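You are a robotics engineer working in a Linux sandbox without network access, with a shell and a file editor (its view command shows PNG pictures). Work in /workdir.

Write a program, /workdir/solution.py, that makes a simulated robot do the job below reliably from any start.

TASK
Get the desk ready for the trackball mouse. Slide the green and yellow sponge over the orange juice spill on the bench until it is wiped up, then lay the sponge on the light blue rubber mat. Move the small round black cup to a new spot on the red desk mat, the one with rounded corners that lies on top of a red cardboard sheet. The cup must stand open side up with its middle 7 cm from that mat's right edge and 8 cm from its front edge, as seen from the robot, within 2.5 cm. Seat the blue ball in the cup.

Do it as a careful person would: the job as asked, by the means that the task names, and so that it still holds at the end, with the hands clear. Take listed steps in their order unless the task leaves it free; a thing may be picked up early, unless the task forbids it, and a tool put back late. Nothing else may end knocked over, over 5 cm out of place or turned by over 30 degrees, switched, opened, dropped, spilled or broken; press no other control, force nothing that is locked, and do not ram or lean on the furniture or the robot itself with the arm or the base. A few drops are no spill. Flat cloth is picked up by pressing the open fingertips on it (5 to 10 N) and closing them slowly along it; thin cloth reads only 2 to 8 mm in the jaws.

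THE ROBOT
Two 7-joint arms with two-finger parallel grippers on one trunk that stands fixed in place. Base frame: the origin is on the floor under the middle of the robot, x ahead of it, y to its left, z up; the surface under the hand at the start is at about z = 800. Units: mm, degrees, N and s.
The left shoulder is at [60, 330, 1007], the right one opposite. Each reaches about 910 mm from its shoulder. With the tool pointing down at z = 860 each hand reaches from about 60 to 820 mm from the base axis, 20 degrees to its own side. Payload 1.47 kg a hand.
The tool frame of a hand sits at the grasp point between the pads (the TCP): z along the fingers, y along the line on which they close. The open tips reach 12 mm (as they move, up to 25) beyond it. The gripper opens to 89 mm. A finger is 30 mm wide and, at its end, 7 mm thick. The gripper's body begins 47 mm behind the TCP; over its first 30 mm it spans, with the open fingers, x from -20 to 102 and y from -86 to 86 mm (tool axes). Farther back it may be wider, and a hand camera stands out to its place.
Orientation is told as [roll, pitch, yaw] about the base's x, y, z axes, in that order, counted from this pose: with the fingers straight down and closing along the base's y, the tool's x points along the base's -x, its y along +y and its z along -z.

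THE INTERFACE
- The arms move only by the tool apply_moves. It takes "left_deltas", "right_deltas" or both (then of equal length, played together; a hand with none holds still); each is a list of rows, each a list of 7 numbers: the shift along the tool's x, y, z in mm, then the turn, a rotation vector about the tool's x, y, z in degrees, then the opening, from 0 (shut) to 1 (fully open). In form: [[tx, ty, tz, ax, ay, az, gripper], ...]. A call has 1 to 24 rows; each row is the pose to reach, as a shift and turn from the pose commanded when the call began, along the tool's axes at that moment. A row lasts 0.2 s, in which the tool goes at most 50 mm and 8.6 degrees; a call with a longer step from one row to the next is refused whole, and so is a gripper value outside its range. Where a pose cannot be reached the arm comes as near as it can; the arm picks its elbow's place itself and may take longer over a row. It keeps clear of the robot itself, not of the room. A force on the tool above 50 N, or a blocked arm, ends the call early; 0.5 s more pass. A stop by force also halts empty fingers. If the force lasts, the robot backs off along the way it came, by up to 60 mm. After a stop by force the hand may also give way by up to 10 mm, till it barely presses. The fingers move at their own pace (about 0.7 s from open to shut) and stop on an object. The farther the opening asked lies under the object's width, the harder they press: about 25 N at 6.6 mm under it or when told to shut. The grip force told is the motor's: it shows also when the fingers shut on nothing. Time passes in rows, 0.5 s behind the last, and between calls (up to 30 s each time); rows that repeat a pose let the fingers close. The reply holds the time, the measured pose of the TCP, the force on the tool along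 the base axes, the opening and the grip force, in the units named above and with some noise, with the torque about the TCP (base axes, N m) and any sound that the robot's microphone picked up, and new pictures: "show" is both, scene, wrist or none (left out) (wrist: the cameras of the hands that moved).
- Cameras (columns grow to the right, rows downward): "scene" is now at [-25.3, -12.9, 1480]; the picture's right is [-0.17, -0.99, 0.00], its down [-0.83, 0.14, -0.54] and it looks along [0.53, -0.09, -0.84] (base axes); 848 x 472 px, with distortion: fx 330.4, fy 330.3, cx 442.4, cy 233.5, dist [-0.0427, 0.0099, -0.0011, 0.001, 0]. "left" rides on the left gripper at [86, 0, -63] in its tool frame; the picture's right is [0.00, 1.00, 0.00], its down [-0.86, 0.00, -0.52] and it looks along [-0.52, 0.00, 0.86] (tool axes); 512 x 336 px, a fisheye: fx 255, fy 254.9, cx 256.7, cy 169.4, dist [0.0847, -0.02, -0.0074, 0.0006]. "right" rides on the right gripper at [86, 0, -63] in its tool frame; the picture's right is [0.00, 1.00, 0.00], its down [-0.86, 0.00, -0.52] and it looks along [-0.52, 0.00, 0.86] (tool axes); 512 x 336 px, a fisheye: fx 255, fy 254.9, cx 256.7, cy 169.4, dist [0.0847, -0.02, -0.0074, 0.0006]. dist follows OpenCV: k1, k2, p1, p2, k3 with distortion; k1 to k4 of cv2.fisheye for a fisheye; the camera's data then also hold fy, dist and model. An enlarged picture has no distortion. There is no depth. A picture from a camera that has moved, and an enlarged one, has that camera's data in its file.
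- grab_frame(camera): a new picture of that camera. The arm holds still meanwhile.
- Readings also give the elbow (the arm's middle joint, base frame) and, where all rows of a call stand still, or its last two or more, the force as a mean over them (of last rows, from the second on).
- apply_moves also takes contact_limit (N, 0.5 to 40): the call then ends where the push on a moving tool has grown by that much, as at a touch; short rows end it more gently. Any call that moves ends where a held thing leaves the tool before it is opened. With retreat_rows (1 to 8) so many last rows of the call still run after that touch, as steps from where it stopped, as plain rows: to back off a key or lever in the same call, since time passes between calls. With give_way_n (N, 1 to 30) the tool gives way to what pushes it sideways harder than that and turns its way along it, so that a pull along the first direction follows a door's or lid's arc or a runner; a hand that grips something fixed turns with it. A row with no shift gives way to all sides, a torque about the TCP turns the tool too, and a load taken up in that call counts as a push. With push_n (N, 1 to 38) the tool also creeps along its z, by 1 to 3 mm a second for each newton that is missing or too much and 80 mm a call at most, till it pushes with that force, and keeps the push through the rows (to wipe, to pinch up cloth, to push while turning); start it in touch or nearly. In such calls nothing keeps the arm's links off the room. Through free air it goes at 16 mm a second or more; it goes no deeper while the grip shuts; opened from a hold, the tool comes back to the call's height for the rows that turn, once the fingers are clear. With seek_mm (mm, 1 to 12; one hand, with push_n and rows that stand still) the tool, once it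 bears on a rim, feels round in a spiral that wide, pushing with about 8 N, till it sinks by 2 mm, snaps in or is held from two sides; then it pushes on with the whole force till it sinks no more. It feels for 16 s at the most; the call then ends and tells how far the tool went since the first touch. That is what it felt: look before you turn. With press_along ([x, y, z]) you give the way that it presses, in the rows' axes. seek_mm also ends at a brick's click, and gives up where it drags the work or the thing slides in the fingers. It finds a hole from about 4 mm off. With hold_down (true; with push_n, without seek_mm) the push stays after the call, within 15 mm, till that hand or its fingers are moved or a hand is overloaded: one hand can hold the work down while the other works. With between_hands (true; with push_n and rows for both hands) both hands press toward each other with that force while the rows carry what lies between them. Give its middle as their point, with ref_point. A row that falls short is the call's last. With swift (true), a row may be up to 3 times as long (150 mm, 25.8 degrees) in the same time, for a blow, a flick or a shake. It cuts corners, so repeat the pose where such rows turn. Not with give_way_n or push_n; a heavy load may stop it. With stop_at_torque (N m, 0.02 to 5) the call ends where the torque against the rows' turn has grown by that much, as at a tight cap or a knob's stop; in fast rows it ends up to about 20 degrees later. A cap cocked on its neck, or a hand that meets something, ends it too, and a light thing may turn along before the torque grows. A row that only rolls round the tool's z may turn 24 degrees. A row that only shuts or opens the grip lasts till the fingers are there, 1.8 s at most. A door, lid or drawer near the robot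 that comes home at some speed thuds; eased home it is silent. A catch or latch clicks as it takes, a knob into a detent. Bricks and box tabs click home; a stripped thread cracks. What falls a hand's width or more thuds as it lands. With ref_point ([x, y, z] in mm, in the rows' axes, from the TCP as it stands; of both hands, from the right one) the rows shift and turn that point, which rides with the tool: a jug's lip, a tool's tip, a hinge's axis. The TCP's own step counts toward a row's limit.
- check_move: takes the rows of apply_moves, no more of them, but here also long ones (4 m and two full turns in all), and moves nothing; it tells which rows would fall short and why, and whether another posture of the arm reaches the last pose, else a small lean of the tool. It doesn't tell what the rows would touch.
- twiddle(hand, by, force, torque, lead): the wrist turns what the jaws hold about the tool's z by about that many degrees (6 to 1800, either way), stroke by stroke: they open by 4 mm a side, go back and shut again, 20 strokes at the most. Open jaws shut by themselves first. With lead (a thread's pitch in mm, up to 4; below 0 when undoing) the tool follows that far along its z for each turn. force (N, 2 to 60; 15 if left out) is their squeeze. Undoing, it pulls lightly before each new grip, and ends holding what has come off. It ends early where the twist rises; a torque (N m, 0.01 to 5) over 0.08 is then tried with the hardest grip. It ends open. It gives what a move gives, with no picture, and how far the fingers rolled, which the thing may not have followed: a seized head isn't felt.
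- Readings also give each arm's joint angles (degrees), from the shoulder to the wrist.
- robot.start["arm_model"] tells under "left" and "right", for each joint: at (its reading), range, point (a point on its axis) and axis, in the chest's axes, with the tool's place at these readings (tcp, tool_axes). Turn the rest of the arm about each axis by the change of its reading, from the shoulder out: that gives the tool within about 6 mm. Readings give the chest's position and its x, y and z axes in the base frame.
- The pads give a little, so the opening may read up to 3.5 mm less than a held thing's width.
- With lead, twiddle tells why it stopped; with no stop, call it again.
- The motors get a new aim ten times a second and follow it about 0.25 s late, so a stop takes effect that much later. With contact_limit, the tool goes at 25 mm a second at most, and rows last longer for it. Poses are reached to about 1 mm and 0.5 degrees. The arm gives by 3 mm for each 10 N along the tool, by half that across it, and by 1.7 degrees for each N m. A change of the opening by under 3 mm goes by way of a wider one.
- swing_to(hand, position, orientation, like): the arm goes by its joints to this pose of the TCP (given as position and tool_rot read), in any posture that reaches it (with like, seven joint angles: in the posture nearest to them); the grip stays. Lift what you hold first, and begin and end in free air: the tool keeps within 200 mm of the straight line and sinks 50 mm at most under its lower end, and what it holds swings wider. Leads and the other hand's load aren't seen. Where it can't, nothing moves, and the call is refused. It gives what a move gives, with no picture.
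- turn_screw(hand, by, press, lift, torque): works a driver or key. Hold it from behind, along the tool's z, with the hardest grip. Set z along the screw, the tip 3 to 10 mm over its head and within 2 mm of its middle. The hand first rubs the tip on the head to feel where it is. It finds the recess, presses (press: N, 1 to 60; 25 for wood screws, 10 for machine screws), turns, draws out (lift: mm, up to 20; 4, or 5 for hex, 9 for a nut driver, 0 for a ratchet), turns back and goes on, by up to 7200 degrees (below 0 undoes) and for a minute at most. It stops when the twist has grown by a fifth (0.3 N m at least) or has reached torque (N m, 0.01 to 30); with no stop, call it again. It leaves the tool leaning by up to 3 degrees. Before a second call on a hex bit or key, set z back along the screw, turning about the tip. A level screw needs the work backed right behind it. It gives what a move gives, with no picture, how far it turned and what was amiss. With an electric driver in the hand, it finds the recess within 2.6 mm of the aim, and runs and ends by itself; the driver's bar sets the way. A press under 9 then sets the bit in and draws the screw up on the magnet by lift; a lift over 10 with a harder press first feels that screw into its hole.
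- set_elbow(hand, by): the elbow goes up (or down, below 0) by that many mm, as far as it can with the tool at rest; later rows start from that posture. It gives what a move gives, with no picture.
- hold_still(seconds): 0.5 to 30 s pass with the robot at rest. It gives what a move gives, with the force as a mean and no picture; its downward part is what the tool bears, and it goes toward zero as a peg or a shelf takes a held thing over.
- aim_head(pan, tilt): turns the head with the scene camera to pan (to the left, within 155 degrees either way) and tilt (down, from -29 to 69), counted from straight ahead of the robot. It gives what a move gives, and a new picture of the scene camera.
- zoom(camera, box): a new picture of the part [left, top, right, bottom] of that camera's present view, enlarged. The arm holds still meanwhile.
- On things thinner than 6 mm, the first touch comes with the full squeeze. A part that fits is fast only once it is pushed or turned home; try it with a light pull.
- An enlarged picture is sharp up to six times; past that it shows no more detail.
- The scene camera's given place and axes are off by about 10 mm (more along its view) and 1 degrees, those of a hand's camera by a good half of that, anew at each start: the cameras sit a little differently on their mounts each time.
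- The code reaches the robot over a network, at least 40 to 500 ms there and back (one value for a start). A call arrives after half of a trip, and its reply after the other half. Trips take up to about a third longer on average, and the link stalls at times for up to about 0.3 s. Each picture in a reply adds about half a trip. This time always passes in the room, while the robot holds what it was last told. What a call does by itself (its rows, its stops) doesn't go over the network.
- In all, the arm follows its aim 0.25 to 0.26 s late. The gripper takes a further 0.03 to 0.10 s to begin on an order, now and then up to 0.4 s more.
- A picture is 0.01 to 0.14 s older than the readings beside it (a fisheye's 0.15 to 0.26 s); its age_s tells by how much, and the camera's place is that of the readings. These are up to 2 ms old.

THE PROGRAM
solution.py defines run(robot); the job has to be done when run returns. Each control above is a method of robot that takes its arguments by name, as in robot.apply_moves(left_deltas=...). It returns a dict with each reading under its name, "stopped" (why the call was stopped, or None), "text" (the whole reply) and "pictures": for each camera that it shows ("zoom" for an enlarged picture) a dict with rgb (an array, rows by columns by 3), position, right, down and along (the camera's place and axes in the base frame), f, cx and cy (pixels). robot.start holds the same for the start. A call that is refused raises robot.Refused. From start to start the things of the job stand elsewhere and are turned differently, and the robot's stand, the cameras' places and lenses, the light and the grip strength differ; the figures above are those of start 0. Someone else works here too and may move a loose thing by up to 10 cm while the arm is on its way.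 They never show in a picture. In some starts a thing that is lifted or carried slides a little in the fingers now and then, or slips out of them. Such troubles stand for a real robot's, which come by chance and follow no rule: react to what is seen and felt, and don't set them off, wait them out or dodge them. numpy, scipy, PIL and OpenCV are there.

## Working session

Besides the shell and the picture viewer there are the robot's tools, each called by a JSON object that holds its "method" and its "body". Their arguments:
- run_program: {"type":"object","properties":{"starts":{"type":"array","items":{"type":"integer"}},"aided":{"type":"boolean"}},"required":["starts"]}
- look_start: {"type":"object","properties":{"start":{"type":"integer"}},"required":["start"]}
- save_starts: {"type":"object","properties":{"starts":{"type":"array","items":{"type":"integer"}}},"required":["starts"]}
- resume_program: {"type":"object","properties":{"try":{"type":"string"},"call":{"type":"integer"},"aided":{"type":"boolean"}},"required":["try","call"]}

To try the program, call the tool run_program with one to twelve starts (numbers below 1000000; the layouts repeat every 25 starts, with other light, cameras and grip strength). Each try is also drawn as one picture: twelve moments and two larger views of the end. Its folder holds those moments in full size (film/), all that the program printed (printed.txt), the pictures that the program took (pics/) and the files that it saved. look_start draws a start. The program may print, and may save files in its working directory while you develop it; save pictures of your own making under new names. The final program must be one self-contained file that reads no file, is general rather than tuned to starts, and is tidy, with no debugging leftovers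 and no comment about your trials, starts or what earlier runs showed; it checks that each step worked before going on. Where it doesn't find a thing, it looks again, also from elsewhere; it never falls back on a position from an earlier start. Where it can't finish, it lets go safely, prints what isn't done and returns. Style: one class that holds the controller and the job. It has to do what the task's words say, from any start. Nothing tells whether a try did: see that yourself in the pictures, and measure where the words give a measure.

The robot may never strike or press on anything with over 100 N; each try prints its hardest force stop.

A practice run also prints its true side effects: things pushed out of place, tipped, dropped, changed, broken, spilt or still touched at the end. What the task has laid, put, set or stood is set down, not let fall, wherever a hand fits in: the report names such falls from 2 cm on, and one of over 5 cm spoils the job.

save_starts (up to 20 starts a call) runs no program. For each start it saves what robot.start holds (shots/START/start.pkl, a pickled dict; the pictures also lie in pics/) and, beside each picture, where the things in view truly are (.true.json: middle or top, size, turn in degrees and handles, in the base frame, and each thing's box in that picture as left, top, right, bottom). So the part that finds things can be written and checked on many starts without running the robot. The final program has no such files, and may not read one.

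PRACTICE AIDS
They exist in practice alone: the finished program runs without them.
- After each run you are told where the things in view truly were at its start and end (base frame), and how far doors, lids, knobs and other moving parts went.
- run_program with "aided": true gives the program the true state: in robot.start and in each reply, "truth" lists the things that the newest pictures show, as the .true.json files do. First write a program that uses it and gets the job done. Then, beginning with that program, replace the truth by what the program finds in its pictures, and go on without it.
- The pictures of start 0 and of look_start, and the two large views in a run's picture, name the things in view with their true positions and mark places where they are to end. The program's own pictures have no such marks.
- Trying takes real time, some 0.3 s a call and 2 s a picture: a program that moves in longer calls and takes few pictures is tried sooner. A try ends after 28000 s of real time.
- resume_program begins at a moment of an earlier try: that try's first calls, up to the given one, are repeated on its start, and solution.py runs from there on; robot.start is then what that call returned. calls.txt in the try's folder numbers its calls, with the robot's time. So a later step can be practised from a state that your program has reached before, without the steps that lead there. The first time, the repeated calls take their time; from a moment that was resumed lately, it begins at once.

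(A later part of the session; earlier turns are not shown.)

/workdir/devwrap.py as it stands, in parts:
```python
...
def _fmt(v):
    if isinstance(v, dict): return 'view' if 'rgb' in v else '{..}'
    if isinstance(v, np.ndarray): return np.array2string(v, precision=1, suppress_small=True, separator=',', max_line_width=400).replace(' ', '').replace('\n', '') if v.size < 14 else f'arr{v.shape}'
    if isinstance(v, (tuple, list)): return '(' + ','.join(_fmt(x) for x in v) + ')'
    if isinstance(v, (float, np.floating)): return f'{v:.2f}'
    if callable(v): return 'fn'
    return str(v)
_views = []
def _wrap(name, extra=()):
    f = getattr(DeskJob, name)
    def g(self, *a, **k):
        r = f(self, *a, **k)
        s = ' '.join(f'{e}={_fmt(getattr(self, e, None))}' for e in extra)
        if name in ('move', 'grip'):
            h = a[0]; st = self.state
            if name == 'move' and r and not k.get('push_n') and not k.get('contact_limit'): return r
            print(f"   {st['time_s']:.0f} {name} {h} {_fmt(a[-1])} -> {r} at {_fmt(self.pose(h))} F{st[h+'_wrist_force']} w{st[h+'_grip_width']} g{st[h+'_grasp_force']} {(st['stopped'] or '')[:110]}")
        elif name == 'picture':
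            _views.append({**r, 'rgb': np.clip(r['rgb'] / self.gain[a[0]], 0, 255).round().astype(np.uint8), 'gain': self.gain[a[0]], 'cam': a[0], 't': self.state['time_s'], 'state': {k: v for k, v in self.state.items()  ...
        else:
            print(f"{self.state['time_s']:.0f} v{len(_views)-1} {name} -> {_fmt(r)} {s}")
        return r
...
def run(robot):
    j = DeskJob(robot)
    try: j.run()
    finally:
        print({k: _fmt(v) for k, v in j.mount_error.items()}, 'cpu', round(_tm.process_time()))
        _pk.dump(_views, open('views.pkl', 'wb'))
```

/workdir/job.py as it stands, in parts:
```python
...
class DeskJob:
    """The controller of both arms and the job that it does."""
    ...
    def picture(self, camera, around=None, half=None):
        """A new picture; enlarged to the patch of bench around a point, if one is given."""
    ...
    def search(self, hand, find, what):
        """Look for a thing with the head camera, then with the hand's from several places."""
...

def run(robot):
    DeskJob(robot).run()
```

View /workdir/tmp/a.png

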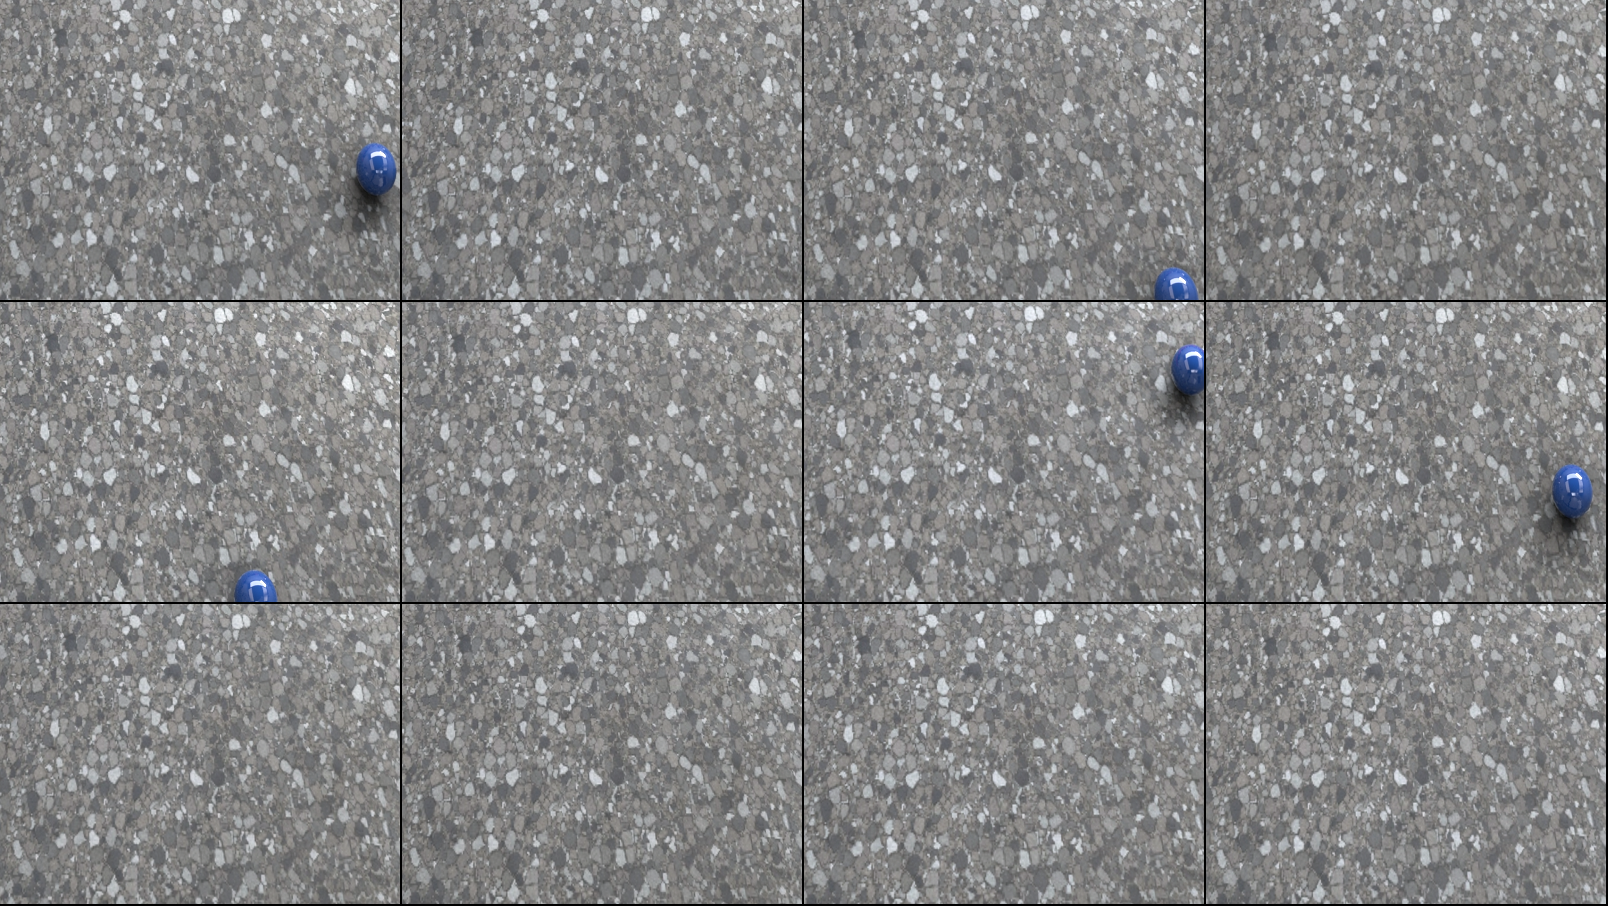

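View /workdir/tmp/b.png

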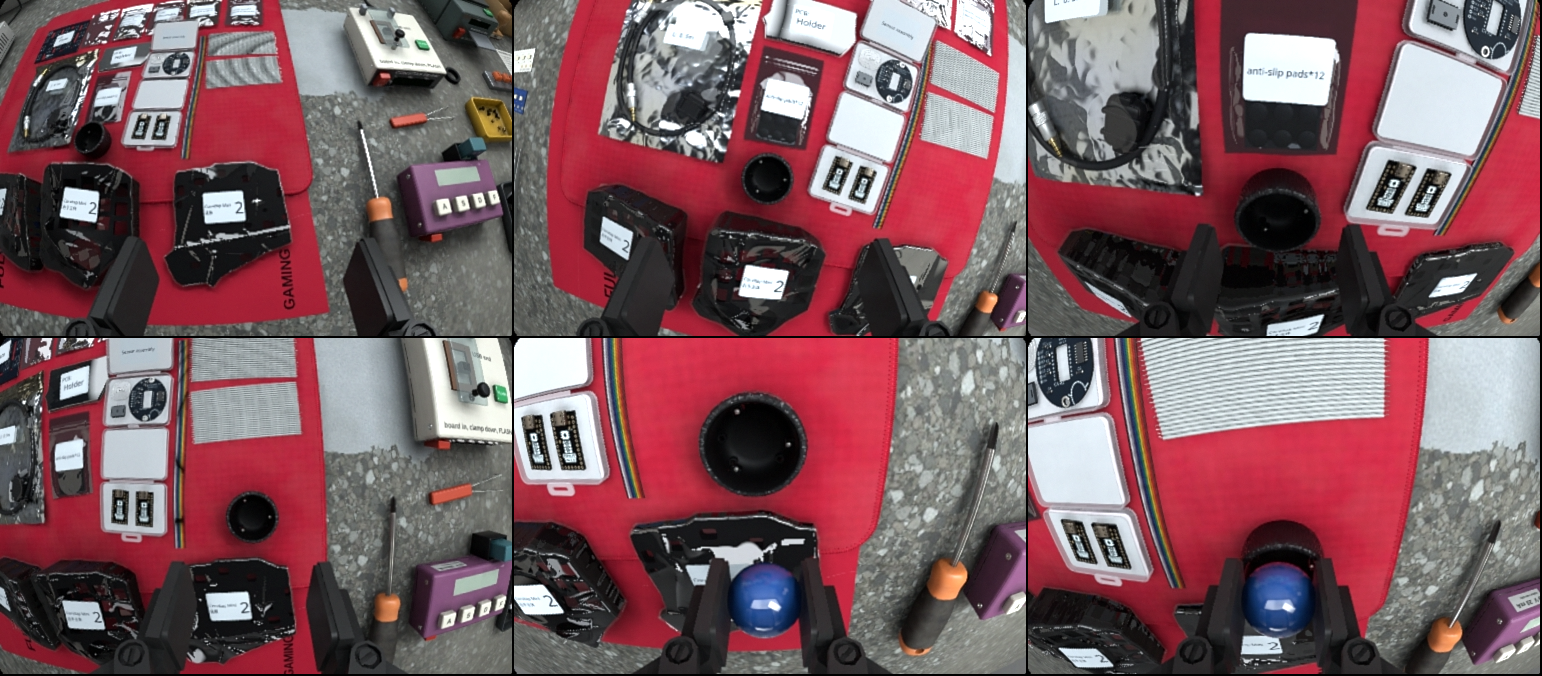

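```bash
cd /workdir && python3 - <<'E'
d=open('devwrap.py').read()
d=d.replace("_views = []\n","_views = []\n_lines = []\n_print = print\ndef _log(s): _lines.append(s)\n")
d=d.replace('            print(f"   {st','            _log(f"   {st').replace('            print(f"{self.state','            _log(f"{self.state')
d=d.replace("        print({k: _fmt(v) for k, v in j.mount_error.items()}, 'cpu', round(_tm.process_time()))\n","        _log(str({k: _fmt(v) for k, v in j.mount_error.items()}))\n        open('log.txt', 'w').write('\\n'.join(_lines) + '\\n')\n")
d=d.replace("def run(robot):","""_put = DeskJob.put_down
def _put_down(self, hand):
    self.picture(hand); _log(f'put_down v{len(_views)-1}')
    return _put(self, hand)
DeskJob.put_down = _put_down
def run(robot):""")
open('devwrap.py','w').write(d)
E
cat > summ.py <<'E'
import sys,glob,re
for d in sorted(glob.glob(f'runs/{int(sys.argv[1]):03d}_*'),key=lambda d:int(d.split('start')[1])):
    L=open(d+'/log.txt').read().splitlines()
    ev=[]
    for l in L:
        m=re.match(r'\d+ v\d+ (wipe_spill|lay_sponge|move_cup|seat_ball|pick_sponge|pick_cup|pick_ball) -> (\S+)',l)
        if m: ev.append({'wipe_spill':'W','lay_sponge':'L','move_cup':'C','seat_ball':'B','pick_sponge':'ps','pick_cup':'pc','pick_ball':'pb'}[m[1]]+('-' if m[2] in('False','None') else '+'))
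        m=re.match(r'\s+\d+ move (\w)\w+ \S+ -> False at \[[^,]+,[^,]+,([^,]+),.*w([\d.]+) g([\d.]+) (.*)',l)
        if m: ev.append(f"[{m[1]}{m[2]}{'' if 'changed by' in m[5] else ' !!'+m[5][15:60]}]")
        m=re.search(r'held_ball -> \[.*,(.*)\] held',l)
        if m: ev.append('h'+m[1])
    print(d.split('start')[1],' '.join(ev))
E
cat job.py devwrap.py > solution.py; python3 -c "import solution"
```

```text
(no output)
```

{"method": "run_program", "body": {"starts": [13,14,15,16,17,18,19,20,21,22,23,24]}}

```text
start 13: the program ran to its end; ended at 195 s after 131 calls; force stops 0; side effects: none; picture: runs/008_start13/film.png
truly, at the start (base frame, mm): sponge middle [417.0, 49.0, 816.0]; silicone mat middle [590.0, 400.0, 801.0], turned -89.0 degrees; trackball cup middle [694.0, -136.0, 816.0], turned -90.0 degrees; red desk mat top [825.0, -150.0, 805.0], turned -90.0 degrees; trackball middle [398.0, -323.0, 817.0], turned -80.0 degrees; wrapped right keyboard case middle [588.0, -147.0, 828.0], turned -90.0 degrees; wrapped base plate middle [590.0, -298.0, 809.0], turned -90.0 degrees; wrapped left keyboard case middle [594.0, -14.0, 827.0], turned -90.0 degrees; cable middle [679.0, -255.0, 805.0], turned to 0.0 degrees (shut -55.0, open 55.0); controller board middle [705.0, -224.0, 813.0], turned -97.0 degrees; controller box middle [703.0, -211.0, 810.0], turned -96.0 degrees; controller board middle [708.0, -198.0, 813.0], turned -100.0 degrees; cable middle [708.0, -257.0, 805.0], turned to 0.0 degrees (shut -55.0, open 55.0); cross screwdriver middle [600.0, -460.0, 815.0], turned -2.0 degrees; leg middle [592.0, 183.0, 804.0], turned to -0.0 degrees (shut 0.0, open 4.0); pair of tweezers middle [600.0, 187.0, 804.0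], turned -6.0 degrees
truly, at the end (base frame, mm): sponge middle [603.0, 304.0, 819.0]; silicone mat middle [590.0, 400.0, 801.0], turned -89.0 degrees; trackball cup middle [694.0, -321.0, 816.0], turned -90.0 degrees; red desk mat top [825.0, -150.0, 805.0], turned -90.0 degrees; trackball middle [694.0, -321.0, 826.0], turned -81.0 degrees; trackball cup top [694.0, -321.0, 808.0], turned -90.0 degrees; key tester switch middle [549.0, -512.0, 821.0], turned to -12.0 degrees (shut -12.0, open 12.0); stem middle [511.0, -703.0, 808.0], slid to -0.0 (shut 0.0, open 4.0); test key d middle [576.0, -574.0, 844.0], slid to -0.0 (shut 0.0, open 4.0); test key s middle [576.0, -546.0, 844.0], slid to -0.0 (shut 0.0, open 4.0); brown key switch middle [519.0, -703.0, 812.0], turned 88.0 degrees; test key f middle [576.0, -602.0, 844.0], slid to -0.0 (shut 0.0, open 4.0); test key a middle [576.0, -518.0, 844.0], slid to -0.0 (shut 0.0, open 4.0); brown key switch middle [532.0, -682.0, 812.0], turned -84.0 degrees; brown key switch middle [540.0, -704.0, 812.0], turned 115.0 degrees; brown key switch middle [553.0, -685.0, 812.0], turned 146.0 degrees
truly, parts that move: cable turns from -55 (shut) to 55 (open) degrees: 0 at the start, 0 to 0 on the way, 0 at the end; cable turns from -55 (shut) to 55 (open) degrees: 0 at the start, 0 to 0 on the way, 0 at the end; leg turns from 0 (shut) to 4 (open) degrees: -0 at the start, -0 to -0 on the way, -0 at the end; key tester switch turns from -12 (shut) to 12 (open) degrees: -12 at the start, -12 to -12 on the way, -12 at the end; test key a slides from 0 (shut) to 4 (open) mm: -0 at the start, -0 to -0 on the way, -0 at the end; test key s slides from 0 (shut) to 4 (open) mm: -0 at the start, -0 to -0 on the way, -0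 at the end; test key d slides from 0 (shut) to 4 (open) mm: -0 at the start, -0 to -0 on the way, -0 at the end; test key f slides from 0 (shut) to 4 (open) mm: -0 at the start, -0 to -0 on the way, -0 at the end
All done.

start 14: the program ran to its end; ended at 197 s after 135 calls; force stops 0; side effects: none; picture: runs/008_start14/film.png
truly, at the start (base frame, mm): sponge middle [293.0, 155.0, 816.0]; silicone mat middle [590.0, 400.0, 801.0], turned -89.0 degrees; trackball cup middle [694.0, -136.0, 816.0], turned -90.0 degrees; red desk mat top [825.0, -150.0, 805.0], turned -90.0 degrees; trackball middle [403.0, -339.0, 817.0], turned -74.0 degrees; trackball cup top [694.0, -136.0, 808.0], turned -90.0 degrees; wrapped right keyboard case middle [588.0, -147.0, 828.0], turned -90.0 degrees; wrapped base plate middle [590.0, -298.0, 809.0], turned -90.0 degrees; wrapped left keyboard case middle [594.0, -14.0, 827.0], turned -90.0 degrees; cable middle [679.0, -255.0, 805.0], turned to 0.0 degrees (shut -55.0, open 55.0); controller board middle [705.0, -224.0, 813.0], turned -97.0 degrees; controller box middle [703.0, -211.0, 810.0], turned -96.0 degrees; controller board middle [708.0, -198.0, 813.0], turned -100.0 degrees; cable middle [708.0, -257.0, 805.0], turned to 0.0 degrees (shut -55.0, open 55.0); cross screwdriver middle [600.0, -460.0, 815.0], turned -2.0 degrees; leg middle [592.0, 183.0, 804.0], turned to -0.0 degrees (shut 0.0, open 4.0)
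truly, at the end (base frame, mm): sponge middle [607.0, 306.0, 819.0]; silicone mat middle [590.0, 400.0, 801.0], turned -89.0 degrees; trackball cup middle [694.0, -326.0, 816.0], turned -90.0 degrees; red desk mat top [825.0, -150.0, 805.0], turned -90.0 degrees; trackball middle [694.0, -326.0, 826.0], turned -72.0 degrees; trackball cup top [694.0, -326.0, 808.0], turned -90.0 degrees; key tester switch middle [549.0, -512.0, 821.0], turned to -12.0 degrees (shut -12.0, open 12.0); stem middle [511.0, -703.0, 808.0], slid to -0.0 (shut 0.0, open 4.0); test key d middle [576.0, -574.0, 844.0], slid to -0.0 (shut 0.0, open 4.0); test key s middle [576.0, -546.0, 844.0], slid to -0.0 (shut 0.0, open 4.0); brown key switch middle [519.0, -703.0, 812.0], turned 88.0 degrees; test key f middle [576.0, -602.0, 844.0], slid to -0.0 (shut 0.0, open 4.0); test key a middle [576.0, -518.0, 844.0], slid to -0.0 (shut 0.0, open 4.0); brown key switch middle [532.0, -682.0, 812.0], turned -84.0 degrees; brown key switch middle [540.0, -704.0, 812.0], turned 115.0 degrees; brown key switch middle [553.0, -685.0, 812.0], turned 146.0 degrees
truly, parts that move: cable turns from -55 (shut) to 55 (open) degrees: 0 at the start, 0 to 0 on the way, 0 at the end; cable turns from -55 (shut) to 55 (open) degrees: 0 at the start, 0 to 0 on the way, 0 at the end; leg turns from 0 (shut) to 4 (open) degrees: -0 at the start, -0 to -0 on the way, -0 at the end; key tester switch turns from -12 (shut) to 12 (open) degrees: -12 at the start, -12 to -12 on the way, -12 at the end; test key s slides from 0 (shut) to 4 (open) mm: -0 at the start, -0 to -0 on the way, -0 at the end; test key d slides from 0 (shut) to 4 (open) mm: -0 at the start, -0 to -0 on the way, -0 at the end; test key a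 slides from 0 (shut) to 4 (open) mm: -0 at the start, -0 to -0 on the way, -0 at the end; test key f slides from 0 (shut) to 4 (open) mm: -0 at the start, -0 to -0 on the way, -0 at the end
All done.

start 15: the program ran to its end; ended at 181 s after 130 calls; force stops 0; side effects: none; picture: runs/008_start15/film.png
truly, at the start (base frame, mm): sponge middle [340.0, 175.0, 816.0]; silicone mat middle [590.0, 400.0, 801.0], turned -89.0 degrees; trackball cup middle [694.0, -136.0, 816.0], turned -90.0 degrees; red desk mat top [825.0, -150.0, 805.0], turned -90.0 degrees; trackball middle [375.0, -310.0, 817.0], turned -132.0 degrees; trackball cup top [694.0, -136.0, 808.0], turned -90.0 degrees; leg middle [592.0, 183.0, 804.0], turned to -0.0 degrees (shut 0.0, open 4.0); pair of tweezers middle [600.0, 187.0, 804.0], turned -6.0 degrees; board brush middle [515.0, 350.0, 807.0], turned -84.0 degrees; wrapped left keyboard case middle [594.0, -14.0, 827.0], turned -90.0 degrees; led board middle [720.0, 210.0, 802.0], turned -95.0 degrees; wrapped base plate middle [590.0, -298.0, 809.0], turned -90.0 degrees; wrapped right keyboard case middle [588.0, -147.0, 828.0], turned -90.0 degrees; led board middle [770.0, 210.0, 802.0], turned -86.0 degrees; green row board middle [590.0, 470.0, 805.0], turned -87.0 degrees; cross screwdriver middle [600.0, -460.0, 815.0], turned -2.0 degrees
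truly, at the end (base frame, mm): sponge middle [606.0, 309.0, 819.0]; silicone mat middle [590.0, 400.0, 801.0], turned -89.0 degrees; trackball cup middle [693.0, -322.0, 816.0], turned -97.0 degrees; red desk mat top [825.0, -150.0, 805.0], turned -90.0 degrees; trackball middle [693.0, -322.0, 826.0], turned -135.0 degrees; trackball cup top [693.0, -322.0, 808.0], turned -97.0 degrees; key tester switch middle [549.0, -512.0, 821.0], turned to -12.0 degrees (shut -12.0, open 12.0); stem middle [511.0, -703.0, 808.0], slid to -0.0 (shut 0.0, open 4.0); test key d middle [576.0, -574.0, 844.0], slid to -0.0 (shut 0.0, open 4.0); test key s middle [576.0, -546.0, 844.0], slid to -0.0 (shut 0.0, open 4.0); brown key switch middle [519.0, -703.0, 812.0], turned 88.0 degrees; test key f middle [576.0, -602.0, 844.0], slid to -0.0 (shut 0.0, open 4.0); test key a middle [576.0, -518.0, 844.0], slid to -0.0 (shut 0.0, open 4.0); brown key switch middle [532.0, -682.0, 812.0], turned -84.0 degrees; brown key switch middle [540.0, -704.0, 812.0], turned 115.0 degrees; brown key switch middle [553.0, -685.0, 812.0], turned 146.0 degrees
truly, parts that move: leg turns from 0 (shut) to 4 (open) degrees: -0 at the start, -0 to -0 on the way, -0 at the end; test key a slides from 0 (shut) to 4 (open) mm: -0 at the start, -0 to -0 on the way, -0 at the end; key tester switch turns from -12 (shut) to 12 (open) degrees: -12 at the start, -12 to -12 on the way, -12 at the end; cable turns from -55 (shut) to 55 (open) degrees: 0 at the start, 0 to 0 on the way, 0 at the end; test key s slides from 0 (shut) to 4 (open) mm: -0 at the start, -0 to -0 on the way, -0 at the end; test key d slides from 0 (shut) to 4 (open) mm: -0 at the start, -0 to -0 on the way, -0 at the end; test key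 f slides from 0 (shut) to 4 (open) mm: -0 at the start, -0 to -0 on the way, -0 at the end; cable turns from -55 (shut) to 55 (open) degrees: 0 at the start, 0 to 0 on the way, 0 at the end
All done.

start 16: the program ran to its end; ended at 202 s after 130 calls; force stops 0; side effects: none; picture: runs/008_start16/film.png
truly, at the start (base frame, mm): sponge middle [424.0, 2.0, 816.0]; silicone mat middle [640.0, 350.0, 801.0], turned -89.0 degrees; trackball cup middle [744.0, -186.0, 816.0], turned -90.0 degrees; red desk mat top [875.0, -200.0, 805.0], turned -90.0 degrees; trackball middle [438.0, -447.0, 817.0], turned -163.0 degrees; leg middle [642.0, 133.0, 804.0], turned to -0.0 degrees (shut 0.0, open 4.0); pair of tweezers middle [650.0, 137.0, 804.0], turned -6.0 degrees; board brush middle [565.0, 300.0, 807.0], turned -84.0 degrees; wrapped right keyboard case middle [638.0, -197.0, 828.0], turned -90.0 degrees; wrapped base plate middle [640.0, -348.0, 809.0], turned -90.0 degrees; wrapped left keyboard case middle [644.0, -64.0, 827.0], turned -90.0 degrees
truly, at the end (base frame, mm): sponge middle [657.0, 259.0, 819.0]; silicone mat middle [640.0, 350.0, 801.0], turned -89.0 degrees; trackball cup middle [746.0, -374.0, 816.0], turned -90.0 degrees; red desk mat top [875.0, -200.0, 805.0], turned -90.0 degrees; trackball middle [746.0, -374.0, 826.0], turned -149.0 degrees; trackball cup top [746.0, -374.0, 808.0], turned -90.0 degrees; key tester switch middle [599.0, -562.0, 821.0], turned to -12.0 degrees (shut -12.0, open 12.0); test key a middle [626.0, -568.0, 844.0], slid to -0.0 (shut 0.0, open 4.0); test key s middle [626.0, -596.0, 844.0], slid to -0.0 (shut 0.0, open 4.0); test key d middle [626.0, -624.0, 844.0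], slid to -0.0 (shut 0.0, open 4.0); test key f middle [626.0, -652.0, 844.0], slid to -0.0 (shut 0.0, open 4.0); brown key switch middle [569.0, -753.0, 812.0], turned 88.0 degrees; brown key switch middle [582.0, -732.0, 812.0], turned -84.0 degrees
truly, parts that move: leg turns from 0 (shut) to 4 (open) degrees: -0 at the start, -0 to -0 on the way, -0 at the end; key tester switch turns from -12 (shut) to 12 (open) degrees: -12 at the start, -12 to -12 on the way, -12 at the end; test key a slides from 0 (shut) to 4 (open) mm: -0 at the start, -0 to -0 on the way, -0 at the end; test key s slides from 0 (shut) to 4 (open) mm: -0 at the start, -0 to -0 on the way, -0 at the end; test key d slides from 0 (shut) to 4 (open) mm: -0 at the start, -0 to -0 on the way, -0 at the end; test key f slides from 0 (shut) to 4 (open) mm: -0 at the start, -0 to -0 on the way, -0 at the end; cable turns from -55 (shut) to 55 (open) degrees: 0 at the start, 0 to 0 on the way, 0 at the end; cable turns from -55 (shut) to 55 (open) degrees: 0 at the start, 0 to 0 on the way, 0 at the end
All done.

start 17: the program ran to its end; ended at 201 s after 130 calls; force stops 0; side effects: none; picture: runs/008_start17/film.png
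truly, at the start (base frame, mm): sponge middle [332.0, 207.0, 816.0]; silicone mat middle [590.0, 400.0, 801.0], turned -89.0 degrees; trackball cup middle [694.0, -136.0, 816.0], turned -90.0 degrees; red desk mat top [825.0, -150.0, 805.0], turned -90.0 degrees; trackball middle [263.0, -303.0, 817.0], turned 69.0 degrees; trackball cup top [694.0, -136.0, 808.0], turned -90.0 degrees; wrapped base plate middle [590.0, -298.0, 809.0], turned -90.0 degrees; wrapped right keyboard case middle [588.0, -147.0, 828.0], turned -90.0 degrees; cable middle [679.0, -255.0, 805.0], turned to 0.0 degrees (shut -55.0, open 55.0); cross screwdriver middle [600.0, -460.0, 815.0], turned -2.0 degrees; test key a middle [576.0, -518.0, 844.0], slid to -0.0 (shut 0.0, open 4.0); key tester switch middle [549.0, -512.0, 821.0], turned to -12.0 degrees (shut -12.0, open 12.0); controller board middle [705.0, -224.0, 813.0], turned -97.0 degrees; cable middle [708.0, -257.0, 805.0], turned to 0.0 degrees (shut -55.0, open 55.0); controller box middle [703.0, -211.0, 810.0], turned -96.0 degrees; controller board middle [708.0, -198.0, 813.0], turned -100.0 degrees
truly, at the end (base frame, mm): sponge middle [604.0, 306.0, 819.0]; silicone mat middle [590.0, 400.0, 801.0], turned -89.0 degrees; trackball cup middle [692.0, -325.0, 816.0], turned -90.0 degrees; red desk mat top [825.0, -150.0, 805.0], turned -90.0 degrees; trackball middle [692.0, -325.0, 826.0], turned 62.0 degrees; trackball cup top [692.0, -325.0, 808.0], turned -90.0 degrees; key tester switch middle [549.0, -512.0, 821.0], turned to -12.0 degrees (shut -12.0, open 12.0); stem middle [511.0, -703.0, 808.0], slid to -0.0 (shut 0.0, open 4.0); test key d middle [576.0, -574.0, 844.0], slid to -0.0 (shut 0.0, open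 4.0); test key s middle [576.0, -546.0, 844.0], slid to -0.0 (shut 0.0, open 4.0); brown key switch middle [519.0, -703.0, 812.0], turned 88.0 degrees; test key f middle [576.0, -602.0, 844.0], slid to -0.0 (shut 0.0, open 4.0); test key a middle [576.0, -518.0, 844.0], slid to -0.0 (shut 0.0, open 4.0); brown key switch middle [532.0, -682.0, 812.0], turned -84.0 degrees; brown key switch middle [540.0, -704.0, 812.0], turned 115.0 degrees; brown key switch middle [553.0, -685.0, 812.0], turned 146.0 degrees
truly, parts that move: cable turns from -55 (shut) to 55 (open) degrees: 0 at the start, 0 to 0 on the way, 0 at the end; test key a slides from 0 (shut) to 4 (open) mm: -0 at the start, -0 to -0 on the way, -0 at the end; key tester switch turns from -12 (shut) to 12 (open) degrees: -12 at the start, -12 to -12 on the way, -12 at the end; cable turns from -55 (shut) to 55 (open) degrees: 0 at the start, 0 to 0 on the way, 0 at the end; test key s slides from 0 (shut) to 4 (open) mm: -0 at the start, -0 to -0 on the way, -0 at the end; test key d slides from 0 (shut) to 4 (open) mm: -0 at the start, -0 to -0 on the way, -0 at the end; test key f slides from 0 (shut) to 4 (open) mm: -0 at the start, -0 to -0 on the way, -0 at the end; leg turns from 0 (shut) to 4 (open) degrees: -0 at the start, -0 to -0 on the way, -0 at the end
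All done.

start 18: the program ran to its end; ended at 236 s after 131 calls; force stops 0; side effects: none; picture: runs/008_start18/film.png
truly, at the start (base frame, mm): sponge middle [319.0, 150.0, 816.0]; silicone mat middle [590.0, 350.0, 801.0], turned -89.0 degrees; trackball cup middle [694.0, -186.0, 816.0], turned -90.0 degrees; red desk mat top [825.0, -200.0, 805.0], turned -90.0 degrees; trackball middle [271.0, -261.0, 817.0], turned -97.0 degrees; trackball cup top [694.0, -186.0, 808.0], turned -90.0 degrees; leg middle [592.0, 133.0, 804.0], turned to -0.0 degrees (shut 0.0, open 4.0); pair of tweezers middle [600.0, 137.0, 804.0], turned -6.0 degrees; wrapped left keyboard case middle [594.0, -64.0, 827.0], turned -90.0 degrees; board brush middle [515.0, 300.0, 807.0], turned -84.0 degrees; wrapped right keyboard case middle [588.0, -197.0, 828.0], turned -90.0 degrees; wrapped base plate middle [590.0, -348.0, 809.0], turned -90.0 degrees; led board middle [720.0, 160.0, 802.0], turned -95.0 degrees
truly, at the end (base frame, mm): sponge middle [603.0, 254.0, 819.0]; silicone mat middle [590.0, 350.0, 801.0], turned -89.0 degrees; trackball cup middle [694.0, -374.0, 816.0], turned -105.0 degrees; red desk mat top [825.0, -200.0, 805.0], turned -90.0 degrees; trackball middle [694.0, -374.0, 826.0], turned -119.0 degrees; trackball cup top [694.0, -374.0, 808.0], turned -105.0 degrees; key tester switch middle [549.0, -562.0, 821.0], turned to -12.0 degrees (shut -12.0, open 12.0); test key a middle [576.0, -568.0, 844.0], slid to -0.0 (shut 0.0, open 4.0); test key s middle [576.0, -596.0, 844.0], slid to -0.0 (shut 0.0, open 4.0); test key d middle [576.0, -624.0, 844.0], slid to -0.0 (shut 0.0, open 4.0); test key f middle [576.0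, -652.0, 844.0], slid to -0.0 (shut 0.0, open 4.0); brown key switch middle [519.0, -753.0, 812.0], turned 88.0 degrees; brown key switch middle [532.0, -732.0, 812.0], turned -84.0 degrees; key tester middle [603.0, -610.0, 819.0], turned -90.0 degrees; cross screwdriver middle [600.0, -510.0, 815.0], turned -2.0 degrees; brown key switch middle [553.0, -735.0, 812.0], turned 146.0 degrees
truly, parts that move: leg turns from 0 (shut) to 4 (open) degrees: -0 at the start, -0 to -0 on the way, -0 at the end; key tester switch turns from -12 (shut) to 12 (open) degrees: -12 at the start, -12 to -12 on the way, -12 at the end; test key a slides from 0 (shut) to 4 (open) mm: -0 at the start, -0 to -0 on the way, -0 at the end; test key s slides from 0 (shut) to 4 (open) mm: -0 at the start, -0 to -0 on the way, -0 at the end; test key d slides from 0 (shut) to 4 (open) mm: -0 at the start, -0 to -0 on the way, -0 at the end; test key f slides from 0 (shut) to 4 (open) mm: -0 at the start, -0 to -0 on the way, -0 at the end; cable turns from -55 (shut) to 55 (open) degrees: 0 at the start, 0 to 0 on the way, 0 at the end; cable turns from -55 (shut) to 55 (open) degrees: 0 at the start, 0 to 0 on the way, 0 at the end
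All done.

start 19: the program ran to its end; ended at 182 s after 128 calls; force stops 0; side effects: none; picture: runs/008_start19/film.png
truly, at the start (base frame, mm): sponge middle [398.0, -11.0, 816.0]; silicone mat middle [640.0, 350.0, 801.0], turned -89.0 degrees; trackball cup middle [744.0, -186.0, 816.0], turned -90.0 degrees; red desk mat top [875.0, -200.0, 805.0], turned -90.0 degrees; trackball middle [469.0, -351.0, 817.0], turned -49.0 degrees; trackball cup top [744.0, -186.0, 808.0], turned -90.0 degrees; wrapped base plate middle [640.0, -348.0, 809.0], turned -90.0 degrees; wrapped right keyboard case middle [638.0, -197.0, 828.0], turned -90.0 degrees; cross screwdriver middle [650.0, -510.0, 815.0], turned -2.0 degrees; key tester switch middle [599.0, -562.0, 821.0], turned to -12.0 degrees (shut -12.0, open 12.0); test key a middle [626.0, -568.0, 844.0], slid to -0.0 (shut 0.0, open 4.0); board brush middle [565.0, 300.0, 807.0], turned -84.0 degrees; leg middle [642.0, 133.0, 804.0], turned to -0.0 degrees (shut 0.0, open 4.0); pair of tweezers middle [650.0, 137.0, 804.0], turned -6.0 degrees; cable middle [729.0, -305.0, 805.0], turned to 0.0 degrees (shut -55.0, open 55.0); test key s middle [626.0, -596.0, 844.0], slid to -0.0 (shut 0.0, open 4.0)
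truly, at the end (base frame, mm): sponge middle [655.0, 261.0, 819.0]; silicone mat middle [640.0, 350.0, 801.0], turned -89.0 degrees; trackball cup middle [744.0, -374.0, 816.0], turned -90.0 degrees; red desk mat top [875.0, -200.0, 805.0], turned -90.0 degrees; trackball middle [744.0, -374.0, 826.0], turned -51.0 degrees; trackball cup top [744.0, -374.0, 808.0], turned -90.0 degrees; key tester switch middle [599.0, -562.0, 821.0], turned to -12.0 degrees (shut -12.0, open 12.0); test key a middle [626.0, -568.0, 844.0], slid to -0.0 (shut 0.0, open 4.0); test key s middle [626.0, -596.0, 844.0], slid to -0.0 (shut 0.0, open 4.0); test key d middle [626.0, -624.0, 844.0], slid to -0.0 (shut 0.0, open 4.0); test key f middle [626.0, -652.0, 844.0], slid to -0.0 (shut 0.0, open 4.0); brown key switch middle [569.0, -753.0, 812.0], turned 88.0 degrees; brown key switch middle [582.0, -732.0, 812.0], turned -84.0 degrees
truly, parts that move: key tester switch turns from -12 (shut) to 12 (open) degrees: -12 at the start, -12 to -12 on the way, -12 at the end; test key a slides from 0 (shut) to 4 (open) mm: -0 at the start, -0 to -0 on the way, -0 at the end; leg turns from 0 (shut) to 4 (open) degrees: -0 at the start, -0 to -0 on the way, -0 at the end; cable turns from -55 (shut) to 55 (open) degrees: 0 at the start, 0 to 0 on the way, 0 at the end; test key s slides from 0 (shut) to 4 (open) mm: -0 at the start, -0 to -0 on the way, -0 at the end; cable turns from -55 (shut) to 55 (open) degrees: 0 at the start, 0 to 0 on the way, 0 at the end; cable turns from -55 (shut) to 55 (open) degrees: 0 at the start, 0 to 0 on the way, 0 at the end; test key d slides from 0 (shut) to 4 (open) mm: -0 at the start, -0 to -0 on the way, -0 at the end
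All done.

start 20: the program ran to its end; ended at 228 s after 132 calls; force stops 0; side effects: none; picture: runs/008_start20/film.png
truly, at the start (base frame, mm): sponge middle [352.0, 85.0, 816.0]; silicone mat middle [590.0, 400.0, 801.0], turned -89.0 degrees; trackball cup middle [694.0, -136.0, 816.0], turned -90.0 degrees; red desk mat top [825.0, -150.0, 805.0], turned -90.0 degrees; trackball middle [333.0, -293.0, 817.0], turned -151.0 degrees; trackball cup top [694.0, -136.0, 808.0], turned -90.0 degrees; leg middle [592.0, 183.0, 804.0], turned to -0.0 degrees (shut 0.0, open 4.0); pair of tweezers middle [600.0, 187.0, 804.0], turned -6.0 degrees; wrapped right keyboard case middle [588.0, -147.0, 828.0], turned -90.0 degrees; wrapped left keyboard case middle [594.0, -14.0, 827.0], turned -90.0 degrees; wrapped base plate middle [590.0, -298.0, 809.0], turned -90.0 degrees; board brush middle [515.0, 350.0, 807.0], turned -84.0 degrees; cross screwdriver middle [600.0, -460.0, 815.0], turned -2.0 degrees; cable middle [679.0, -255.0, 805.0], turned to 0.0 degrees (shut -55.0, open 55.0); test key a middle [576.0, -518.0, 844.0], slid to -0.0 (shut 0.0, open 4.0); key tester switch middle [549.0, -512.0, 821.0], turned to -12.0 degrees (shut -12.0, open 12.0)
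truly, at the end (base frame, mm): sponge middle [605.0, 307.0, 819.0]; silicone mat middle [590.0, 400.0, 801.0], turned -89.0 degrees; trackball cup middle [694.0, -323.0, 816.0], turned -91.0 degrees; red desk mat top [825.0, -150.0, 805.0], turned -90.0 degrees; trackball middle [694.0, -323.0, 826.0], turned -154.0 degrees; trackball cup top [694.0, -323.0, 808.0], turned -91.0 degrees; key tester switch middle [549.0, -512.0, 821.0], turned to -12.0 degrees (shut -12.0, open 12.0); stem middle [511.0, -703.0, 808.0], slid to -0.0 (shut 0.0, open 4.0); test key d middle [576.0, -574.0, 844.0], slid to -0.0 (shut 0.0, open 4.0); test key s middle [576.0, -546.0, 844.0], slid to -0.0 (shut 0.0, open 4.0); brown key switch middle [519.0, -703.0, 812.0], turned 88.0 degrees; test key f middle [576.0, -602.0, 844.0], slid to -0.0 (shut 0.0, open 4.0); test key a middle [576.0, -518.0, 844.0], slid to -0.0 (shut 0.0, open 4.0); brown key switch middle [532.0, -682.0, 812.0], turned -84.0 degrees; brown key switch middle [540.0, -704.0, 812.0], turned 115.0 degrees; brown key switch middle [553.0, -685.0, 812.0], turned 146.0 degrees
truly, parts that move: leg turns from 0 (shut) to 4 (open) degrees: -0 at the start, -0 to -0 on the way, -0 at the end; cable turns from -55 (shut) to 55 (open) degrees: 0 at the start, 0 to 0 on the way, 0 at the end; test key a slides from 0 (shut) to 4 (open) mm: -0 at the start, -0 to -0 on the way, -0 at the end; key tester switch turns from -12 (shut) to 12 (open) degrees: -12 at the start, -12 to -12 on the way, -12 at the end; test key d slides from 0 (shut) to 4 (open) mm: -0 at the start, -0 to -0 on the way, -0 at the end; test key s slides from 0 (shut) to 4 (open) mm: -0 at the start, -0 to -0 on the way, -0 at the end; test key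 f slides from 0 (shut) to 4 (open) mm: -0 at the start, -0 to -0 on the way, -0 at the end; cable turns from -55 (shut) to 55 (open) degrees: 0 at the start, 0 to 0 on the way, 0 at the end
All done.

start 21: the program ran to its end; ended at 179 s after 130 calls; force stops 0; side effects: none; picture: runs/008_start21/film.png
truly, at the start (base frame, mm): sponge middle [389.0, 245.0, 816.0]; silicone mat middle [590.0, 400.0, 801.0], turned -89.0 degrees; trackball cup middle [694.0, -136.0, 816.0], turned -90.0 degrees; red desk mat top [825.0, -150.0, 805.0], turned -90.0 degrees; trackball middle [347.0, -171.0, 817.0], turned 131.0 degrees; trackball cup top [694.0, -136.0, 808.0], turned -90.0 degrees; wrapped right keyboard case middle [588.0, -147.0, 828.0], turned -90.0 degrees; wrapped base plate middle [590.0, -298.0, 809.0], turned -90.0 degrees; wrapped left keyboard case middle [594.0, -14.0, 827.0], turned -90.0 degrees; cable middle [679.0, -255.0, 805.0], turned to 0.0 degrees (shut -55.0, open 55.0); controller box middle [703.0, -211.0, 810.0], turned -96.0 degrees; controller board middle [705.0, -224.0, 813.0], turned -97.0 degrees; controller board middle [708.0, -198.0, 813.0], turned -100.0 degrees; cable middle [708.0, -257.0, 805.0], turned to 0.0 degrees (shut -55.0, open 55.0); cross screwdriver middle [600.0, -460.0, 815.0], turned -2.0 degrees; cable middle [737.0, -260.0, 805.0], turned to 0.0 degrees (shut -55.0, open 55.0)
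truly, at the end (base frame, mm): sponge middle [605.0, 309.0, 819.0]; silicone mat middle [590.0, 400.0, 801.0], turned -89.0 degrees; trackball cup middle [694.0, -323.0, 816.0], turned -90.0 degrees; red desk mat top [825.0, -150.0, 805.0], turned -90.0 degrees; trackball middle [694.0, -323.0, 826.0], turned 102.0 degrees; trackball cup top [694.0, -323.0, 808.0], turned -90.0 degrees; key tester switch middle [549.0, -512.0, 821.0], turned to -12.0 degrees (shut -12.0, open 12.0); stem middle [511.0, -703.0, 808.0], slid to -0.0 (shut 0.0, open 4.0); test key s middle [576.0, -546.0, 844.0], slid to -0.0 (shut 0.0, open 4.0); test key d middle [576.0, -574.0, 844.0], slid to -0.0 (shut 0.0, open 4.0); brown key switch middle [519.0, -703.0, 812.0], turned 88.0 degrees; test key a middle [576.0, -518.0, 844.0], slid to -0.0 (shut 0.0, open 4.0); test key f middle [576.0, -602.0, 844.0], slid to -0.0 (shut 0.0, open 4.0); brown key switch middle [532.0, -682.0, 812.0], turned -84.0 degrees; brown key switch middle [540.0, -704.0, 812.0], turned 115.0 degrees; brown key switch middle [553.0, -685.0, 812.0], turned 146.0 degrees
truly, parts that move: cable turns from -55 (shut) to 55 (open) degrees: 0 at the start, 0 to 0 on the way, 0 at the end; cable turns from -55 (shut) to 55 (open) degrees: 0 at the start, 0 to 0 on the way, 0 at the end; cable turns from -55 (shut) to 55 (open) degrees: 0 at the start, 0 to 0 on the way, 0 at the end; key tester switch turns from -12 (shut) to 12 (open) degrees: -12 at the start, -12 to -12 on the way, -12 at the end; test key s slides from 0 (shut) to 4 (open) mm: -0 at the start, -0 to -0 on the way, -0 at the end; test key d slides from 0 (shut) to 4 (open) mm: -0 at the start, -0 to -0 on the way, -0 at the end; test key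 a slides from 0 (shut) to 4 (open) mm: -0 at the start, -0 to -0 on the way, -0 at the end; test key f slides from 0 (shut) to 4 (open) mm: -0 at the start, -0 to -0 on the way, -0 at the end
All done.

start 22: the program ran to its end; ended at 224 s after 131 calls; force stops 0; side effects: none; picture: runs/008_start22/film.png
truly, at the start (base frame, mm): sponge middle [292.0, 203.0, 816.0]; silicone mat middle [590.0, 400.0, 801.0], turned -89.0 degrees; trackball cup middle [694.0, -136.0, 816.0], turned -90.0 degrees; red desk mat top [825.0, -150.0, 805.0], turned -90.0 degrees; trackball middle [426.0, -276.0, 817.0], turned -57.0 degrees; trackball cup top [694.0, -136.0, 808.0], turned -90.0 degrees; wrapped right keyboard case middle [588.0, -146.0, 828.0], turned -90.0 degrees; leg middle [592.0, 183.0, 804.0], turned to -0.0 degrees (shut 0.0, open 4.0); pair of tweezers middle [600.0, 188.0, 804.0], turned -6.0 degrees; board brush middle [515.0, 350.0, 807.0], turned -84.0 degrees; wrapped base plate middle [590.0, -298.0, 809.0], turned -90.0 degrees; wrapped left keyboard case middle [594.0, -14.0, 827.0], turned -90.0 degrees; cable middle [679.0, -255.0, 805.0], turned to 0.0 degrees (shut -55.0, open 55.0)
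truly, at the end (base frame, mm): sponge middle [601.0, 306.0, 819.0]; silicone mat middle [590.0, 400.0, 801.0], turned -89.0 degrees; trackball cup middle [692.0, -321.0, 816.0], turned -90.0 degrees; red desk mat top [825.0, -150.0, 805.0], turned -90.0 degrees; trackball middle [692.0, -321.0, 826.0], turned -63.0 degrees; trackball cup top [692.0, -321.0, 808.0], turned -90.0 degrees; key tester switch middle [550.0, -512.0, 821.0], turned to -12.0 degrees (shut -12.0, open 12.0); stem middle [511.0, -702.0, 808.0], slid to -0.0 (shut 0.0, open 4.0); test key s middle [576.0, -546.0, 844.0], slid to -0.0 (shut 0.0, open 4.0); test key d middle [576.0, -574.0, 844.0], slid to -0.0 (shut 0.0, open 4.0); brown key switch middle [519.0, -703.0, 812.0], turned 88.0 degrees; test key a middle [576.0, -518.0, 844.0], slid to -0.0 (shut 0.0, open 4.0); test key f middle [576.0, -602.0, 844.0], slid to -0.0 (shut 0.0, open 4.0); brown key switch middle [533.0, -682.0, 812.0], turned -84.0 degrees; brown key switch middle [541.0, -704.0, 812.0], turned 115.0 degrees; brown key switch middle [553.0, -685.0, 812.0], turned 146.0 degrees
truly, parts that move: leg turns from 0 (shut) to 4 (open) degrees: -0 at the start, -0 to -0 on the way, -0 at the end; cable turns from -55 (shut) to 55 (open) degrees: 0 at the start, 0 to 0 on the way, 0 at the end; key tester switch turns from -12 (shut) to 12 (open) degrees: -12 at the start, -12 to -12 on the way, -12 at the end; test key s slides from 0 (shut) to 4 (open) mm: -0 at the start, -0 to -0 on the way, -0 at the end; test key d slides from 0 (shut) to 4 (open) mm: -0 at the start, -0 to -0 on the way, -0 at the end; test key a slides from 0 (shut) to 4 (open) mm: -0 at the start, -0 to -0 on the way, -0 at the end; test key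 f slides from 0 (shut) to 4 (open) mm: -0 at the start, -0 to -0 on the way, -0 at the end; cable turns from -55 (shut) to 55 (open) degrees: 0 at the start, 0 to 0 on the way, 0 at the end
All done.

start 23: the program ran to its end; ended at 221 s after 129 calls; force stops 0; side effects: none; picture: runs/008_start23/film.png
truly, at the start (base frame, mm): sponge middle [274.0, -24.0, 816.0]; silicone mat middle [590.0, 350.0, 801.0], turned -89.0 degrees; trackball cup middle [694.0, -186.0, 816.0], turned -90.0 degrees; red desk mat top [825.0, -200.0, 805.0], turned -90.0 degrees; trackball middle [323.0, -421.0, 817.0], turned 40.0 degrees; trackball cup top [694.0, -186.0, 808.0], turned -90.0 degrees; test key a middle [576.0, -568.0, 844.0], slid to -0.0 (shut 0.0, open 4.0); key tester switch middle [549.0, -562.0, 821.0], turned to -12.0 degrees (shut -12.0, open 12.0); cross screwdriver middle [600.0, -510.0, 815.0], turned -2.0 degrees; test key s middle [576.0, -596.0, 844.0], slid to -0.0 (shut 0.0, open 4.0); wrapped base plate middle [590.0, -348.0, 809.0], turned -90.0 degrees; test key d middle [576.0, -624.0, 844.0], slid to -0.0 (shut 0.0, open 4.0); key tester middle [603.0, -610.0, 819.0], turned -90.0 degrees; test key f middle [576.0, -652.0, 844.0], slid to -0.0 (shut 0.0, open 4.0); wrapped left keyboard case middle [594.0, -64.0, 827.0], turned -90.0 degrees; block battery middle [640.0, -645.0, 831.0], turned -90.0 degrees
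truly, at the end (base frame, mm): sponge middle [607.0, 257.0, 819.0]; silicone mat middle [590.0, 350.0, 801.0], turned -89.0 degrees; trackball cup middle [693.0, -376.0, 816.0], turned -90.0 degrees; red desk mat top [825.0, -200.0, 805.0], turned -90.0 degrees; trackball middle [693.0, -376.0, 826.0], turned 56.0 degrees; trackball cup top [693.0, -376.0, 808.0], turned -90.0 degrees; key tester switch middle [549.0, -562.0, 821.0], turned to -12.0 degrees (shut -12.0, open 12.0); test key a middle [576.0, -568.0, 844.0], slid to -0.0 (shut 0.0, open 4.0); test key s middle [576.0, -596.0, 844.0], slid to -0.0 (shut 0.0, open 4.0); test key d middle [576.0, -624.0, 844.0], slid to -0.0 (shut 0.0, open 4.0); test key f middle [576.0, -652.0, 844.0], slid to -0.0 (shut 0.0, open 4.0); brown key switch middle [519.0, -753.0, 812.0], turned 88.0 degrees; brown key switch middle [532.0, -732.0, 812.0], turned -84.0 degrees; key tester middle [603.0, -610.0, 819.0], turned -90.0 degrees; cross screwdriver middle [600.0, -510.0, 815.0], turned -2.0 degrees; brown key switch middle [553.0, -735.0, 812.0], turned 146.0 degrees
truly, parts that move: test key a slides from 0 (shut) to 4 (open) mm: -0 at the start, -0 to -0 on the way, -0 at the end; key tester switch turns from -12 (shut) to 12 (open) degrees: -12 at the start, -12 to -12 on the way, -12 at the end; test key s slides from 0 (shut) to 4 (open) mm: -0 at the start, -0 to -0 on the way, -0 at the end; test key d slides from 0 (shut) to 4 (open) mm: -0 at the start, -0 to -0 on the way, -0 at the end; test key f slides from 0 (shut) to 4 (open) mm: -0 at the start, -0 to -0 on the way, -0 at the end; cable turns from -55 (shut) to 55 (open) degrees: 0 at the start, 0 to 0 on the way, 0 at the end; leg turns from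 0 (shut) to 4 (open) degrees: -0 at the start, -0 to -0 on the way, -0 at the end; cable turns from -55 (shut) to 55 (open) degrees: 0 at the start, 0 to 0 on the way, 0 at the end
All done.

start 24: the program ran to its end; ended at 193 s after 132 calls; force stops 0; side effects: none; picture: runs/008_start24/film.png
truly, at the start (base frame, mm): sponge middle [353.0, 257.0, 816.0]; silicone mat middle [590.0, 450.0, 801.0], turned -89.0 degrees; trackball cup middle [694.0, -86.0, 816.0], turned -90.0 degrees; red desk mat top [825.0, -100.0, 805.0], turned -90.0 degrees; trackball middle [314.0, -339.0, 817.0], turned 9.0 degrees; trackball cup top [694.0, -86.0, 808.0], turned -90.0 degrees; wrapped right keyboard case middle [588.0, -97.0, 828.0], turned -90.0 degrees; wrapped base plate middle [590.0, -248.0, 809.0], turned -90.0 degrees; wrapped left keyboard case middle [594.0, 36.0, 827.0], turned -90.0 degrees; cable middle [679.0, -205.0, 805.0], turned to 0.0 degrees (shut -55.0, open 55.0); controller board middle [705.0, -174.0, 813.0], turned -97.0 degrees; controller box middle [703.0, -161.0, 810.0], turned -96.0 degrees; controller board middle [708.0, -148.0, 813.0], turned -100.0 degrees; cable middle [708.0, -207.0, 805.0], turned to 0.0 degrees (shut -55.0, open 55.0); cross screwdriver middle [600.0, -410.0, 815.0], turned -2.0 degrees; cable middle [737.0, -210.0, 805.0], turned to 0.0 degrees (shut -55.0, open 55.0)
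truly, at the end (base frame, mm): sponge middle [603.0, 356.0, 819.0]; silicone mat middle [590.0, 450.0, 801.0], turned -89.0 degrees; trackball cup middle [693.0, -275.0, 816.0], turned -90.0 degrees; red desk mat top [825.0, -100.0, 805.0], turned -90.0 degrees; trackball middle [693.0, -275.0, 826.0], turned 16.0 degrees; trackball cup top [693.0, -275.0, 808.0], turned -90.0 degrees; stem middle [511.0, -653.0, 808.0], slid to -0.0 (shut 0.0, open 4.0); brown key switch middle [519.0, -653.0, 812.0], turned 88.0 degrees; brown key switch middle [532.0, -632.0, 812.0], turned -84.0 degrees; test key f middle [576.0, -552.0, 844.0], slid to -0.0 (shut 0.0, open 4.0); test key d middle [576.0, -524.0, 844.0], slid to -0.0 (shut 0.0, open 4.0); brown key switch middle [540.0, -654.0, 812.0], turned 115.0 degrees; stem middle [532.0, -678.0, 808.0], slid to -0.0 (shut 0.0, open 4.0); key tester switch middle [549.0, -462.0, 821.0], turned to -12.0 degrees (shut -12.0, open 12.0); brown key switch middle [534.0, -686.0, 812.0], turned -75.0 degrees; test key s middle [576.0, -496.0, 844.0], slid to -0.0 (shut 0.0, open 4.0)
truly, parts that move: cable turns from -55 (shut) to 55 (open) degrees: 0 at the start, 0 to 0 on the way, 0 at the end; cable turns from -55 (shut) to 55 (open) degrees: 0 at the start, 0 to 0 on the way, 0 at the end; cable turns from -55 (shut) to 55 (open) degrees: 0 at the start, 0 to 0 on the way, 0 at the end; test key f slides from 0 (shut) to 4 (open) mm: -0 at the start, -0 to -0 on the way, -0 at the end; test key d slides from 0 (shut) to 4 (open) mm: -0 at the start, -0 to -0 on the way, -0 at the end; key tester switch turns from -12 (shut) to 12 (open) degrees: -12 at the start, -12 to -12 on the way, -12 at the end; test key s slides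 from 0 (shut) to 4 (open) mm: -0 at the start, -0 to -0 on the way, -0 at the end; leg turns from 0 (shut) to 4 (open) degrees: -0 at the start, -0 to -0 on the way, -0 at the end
All done.
```

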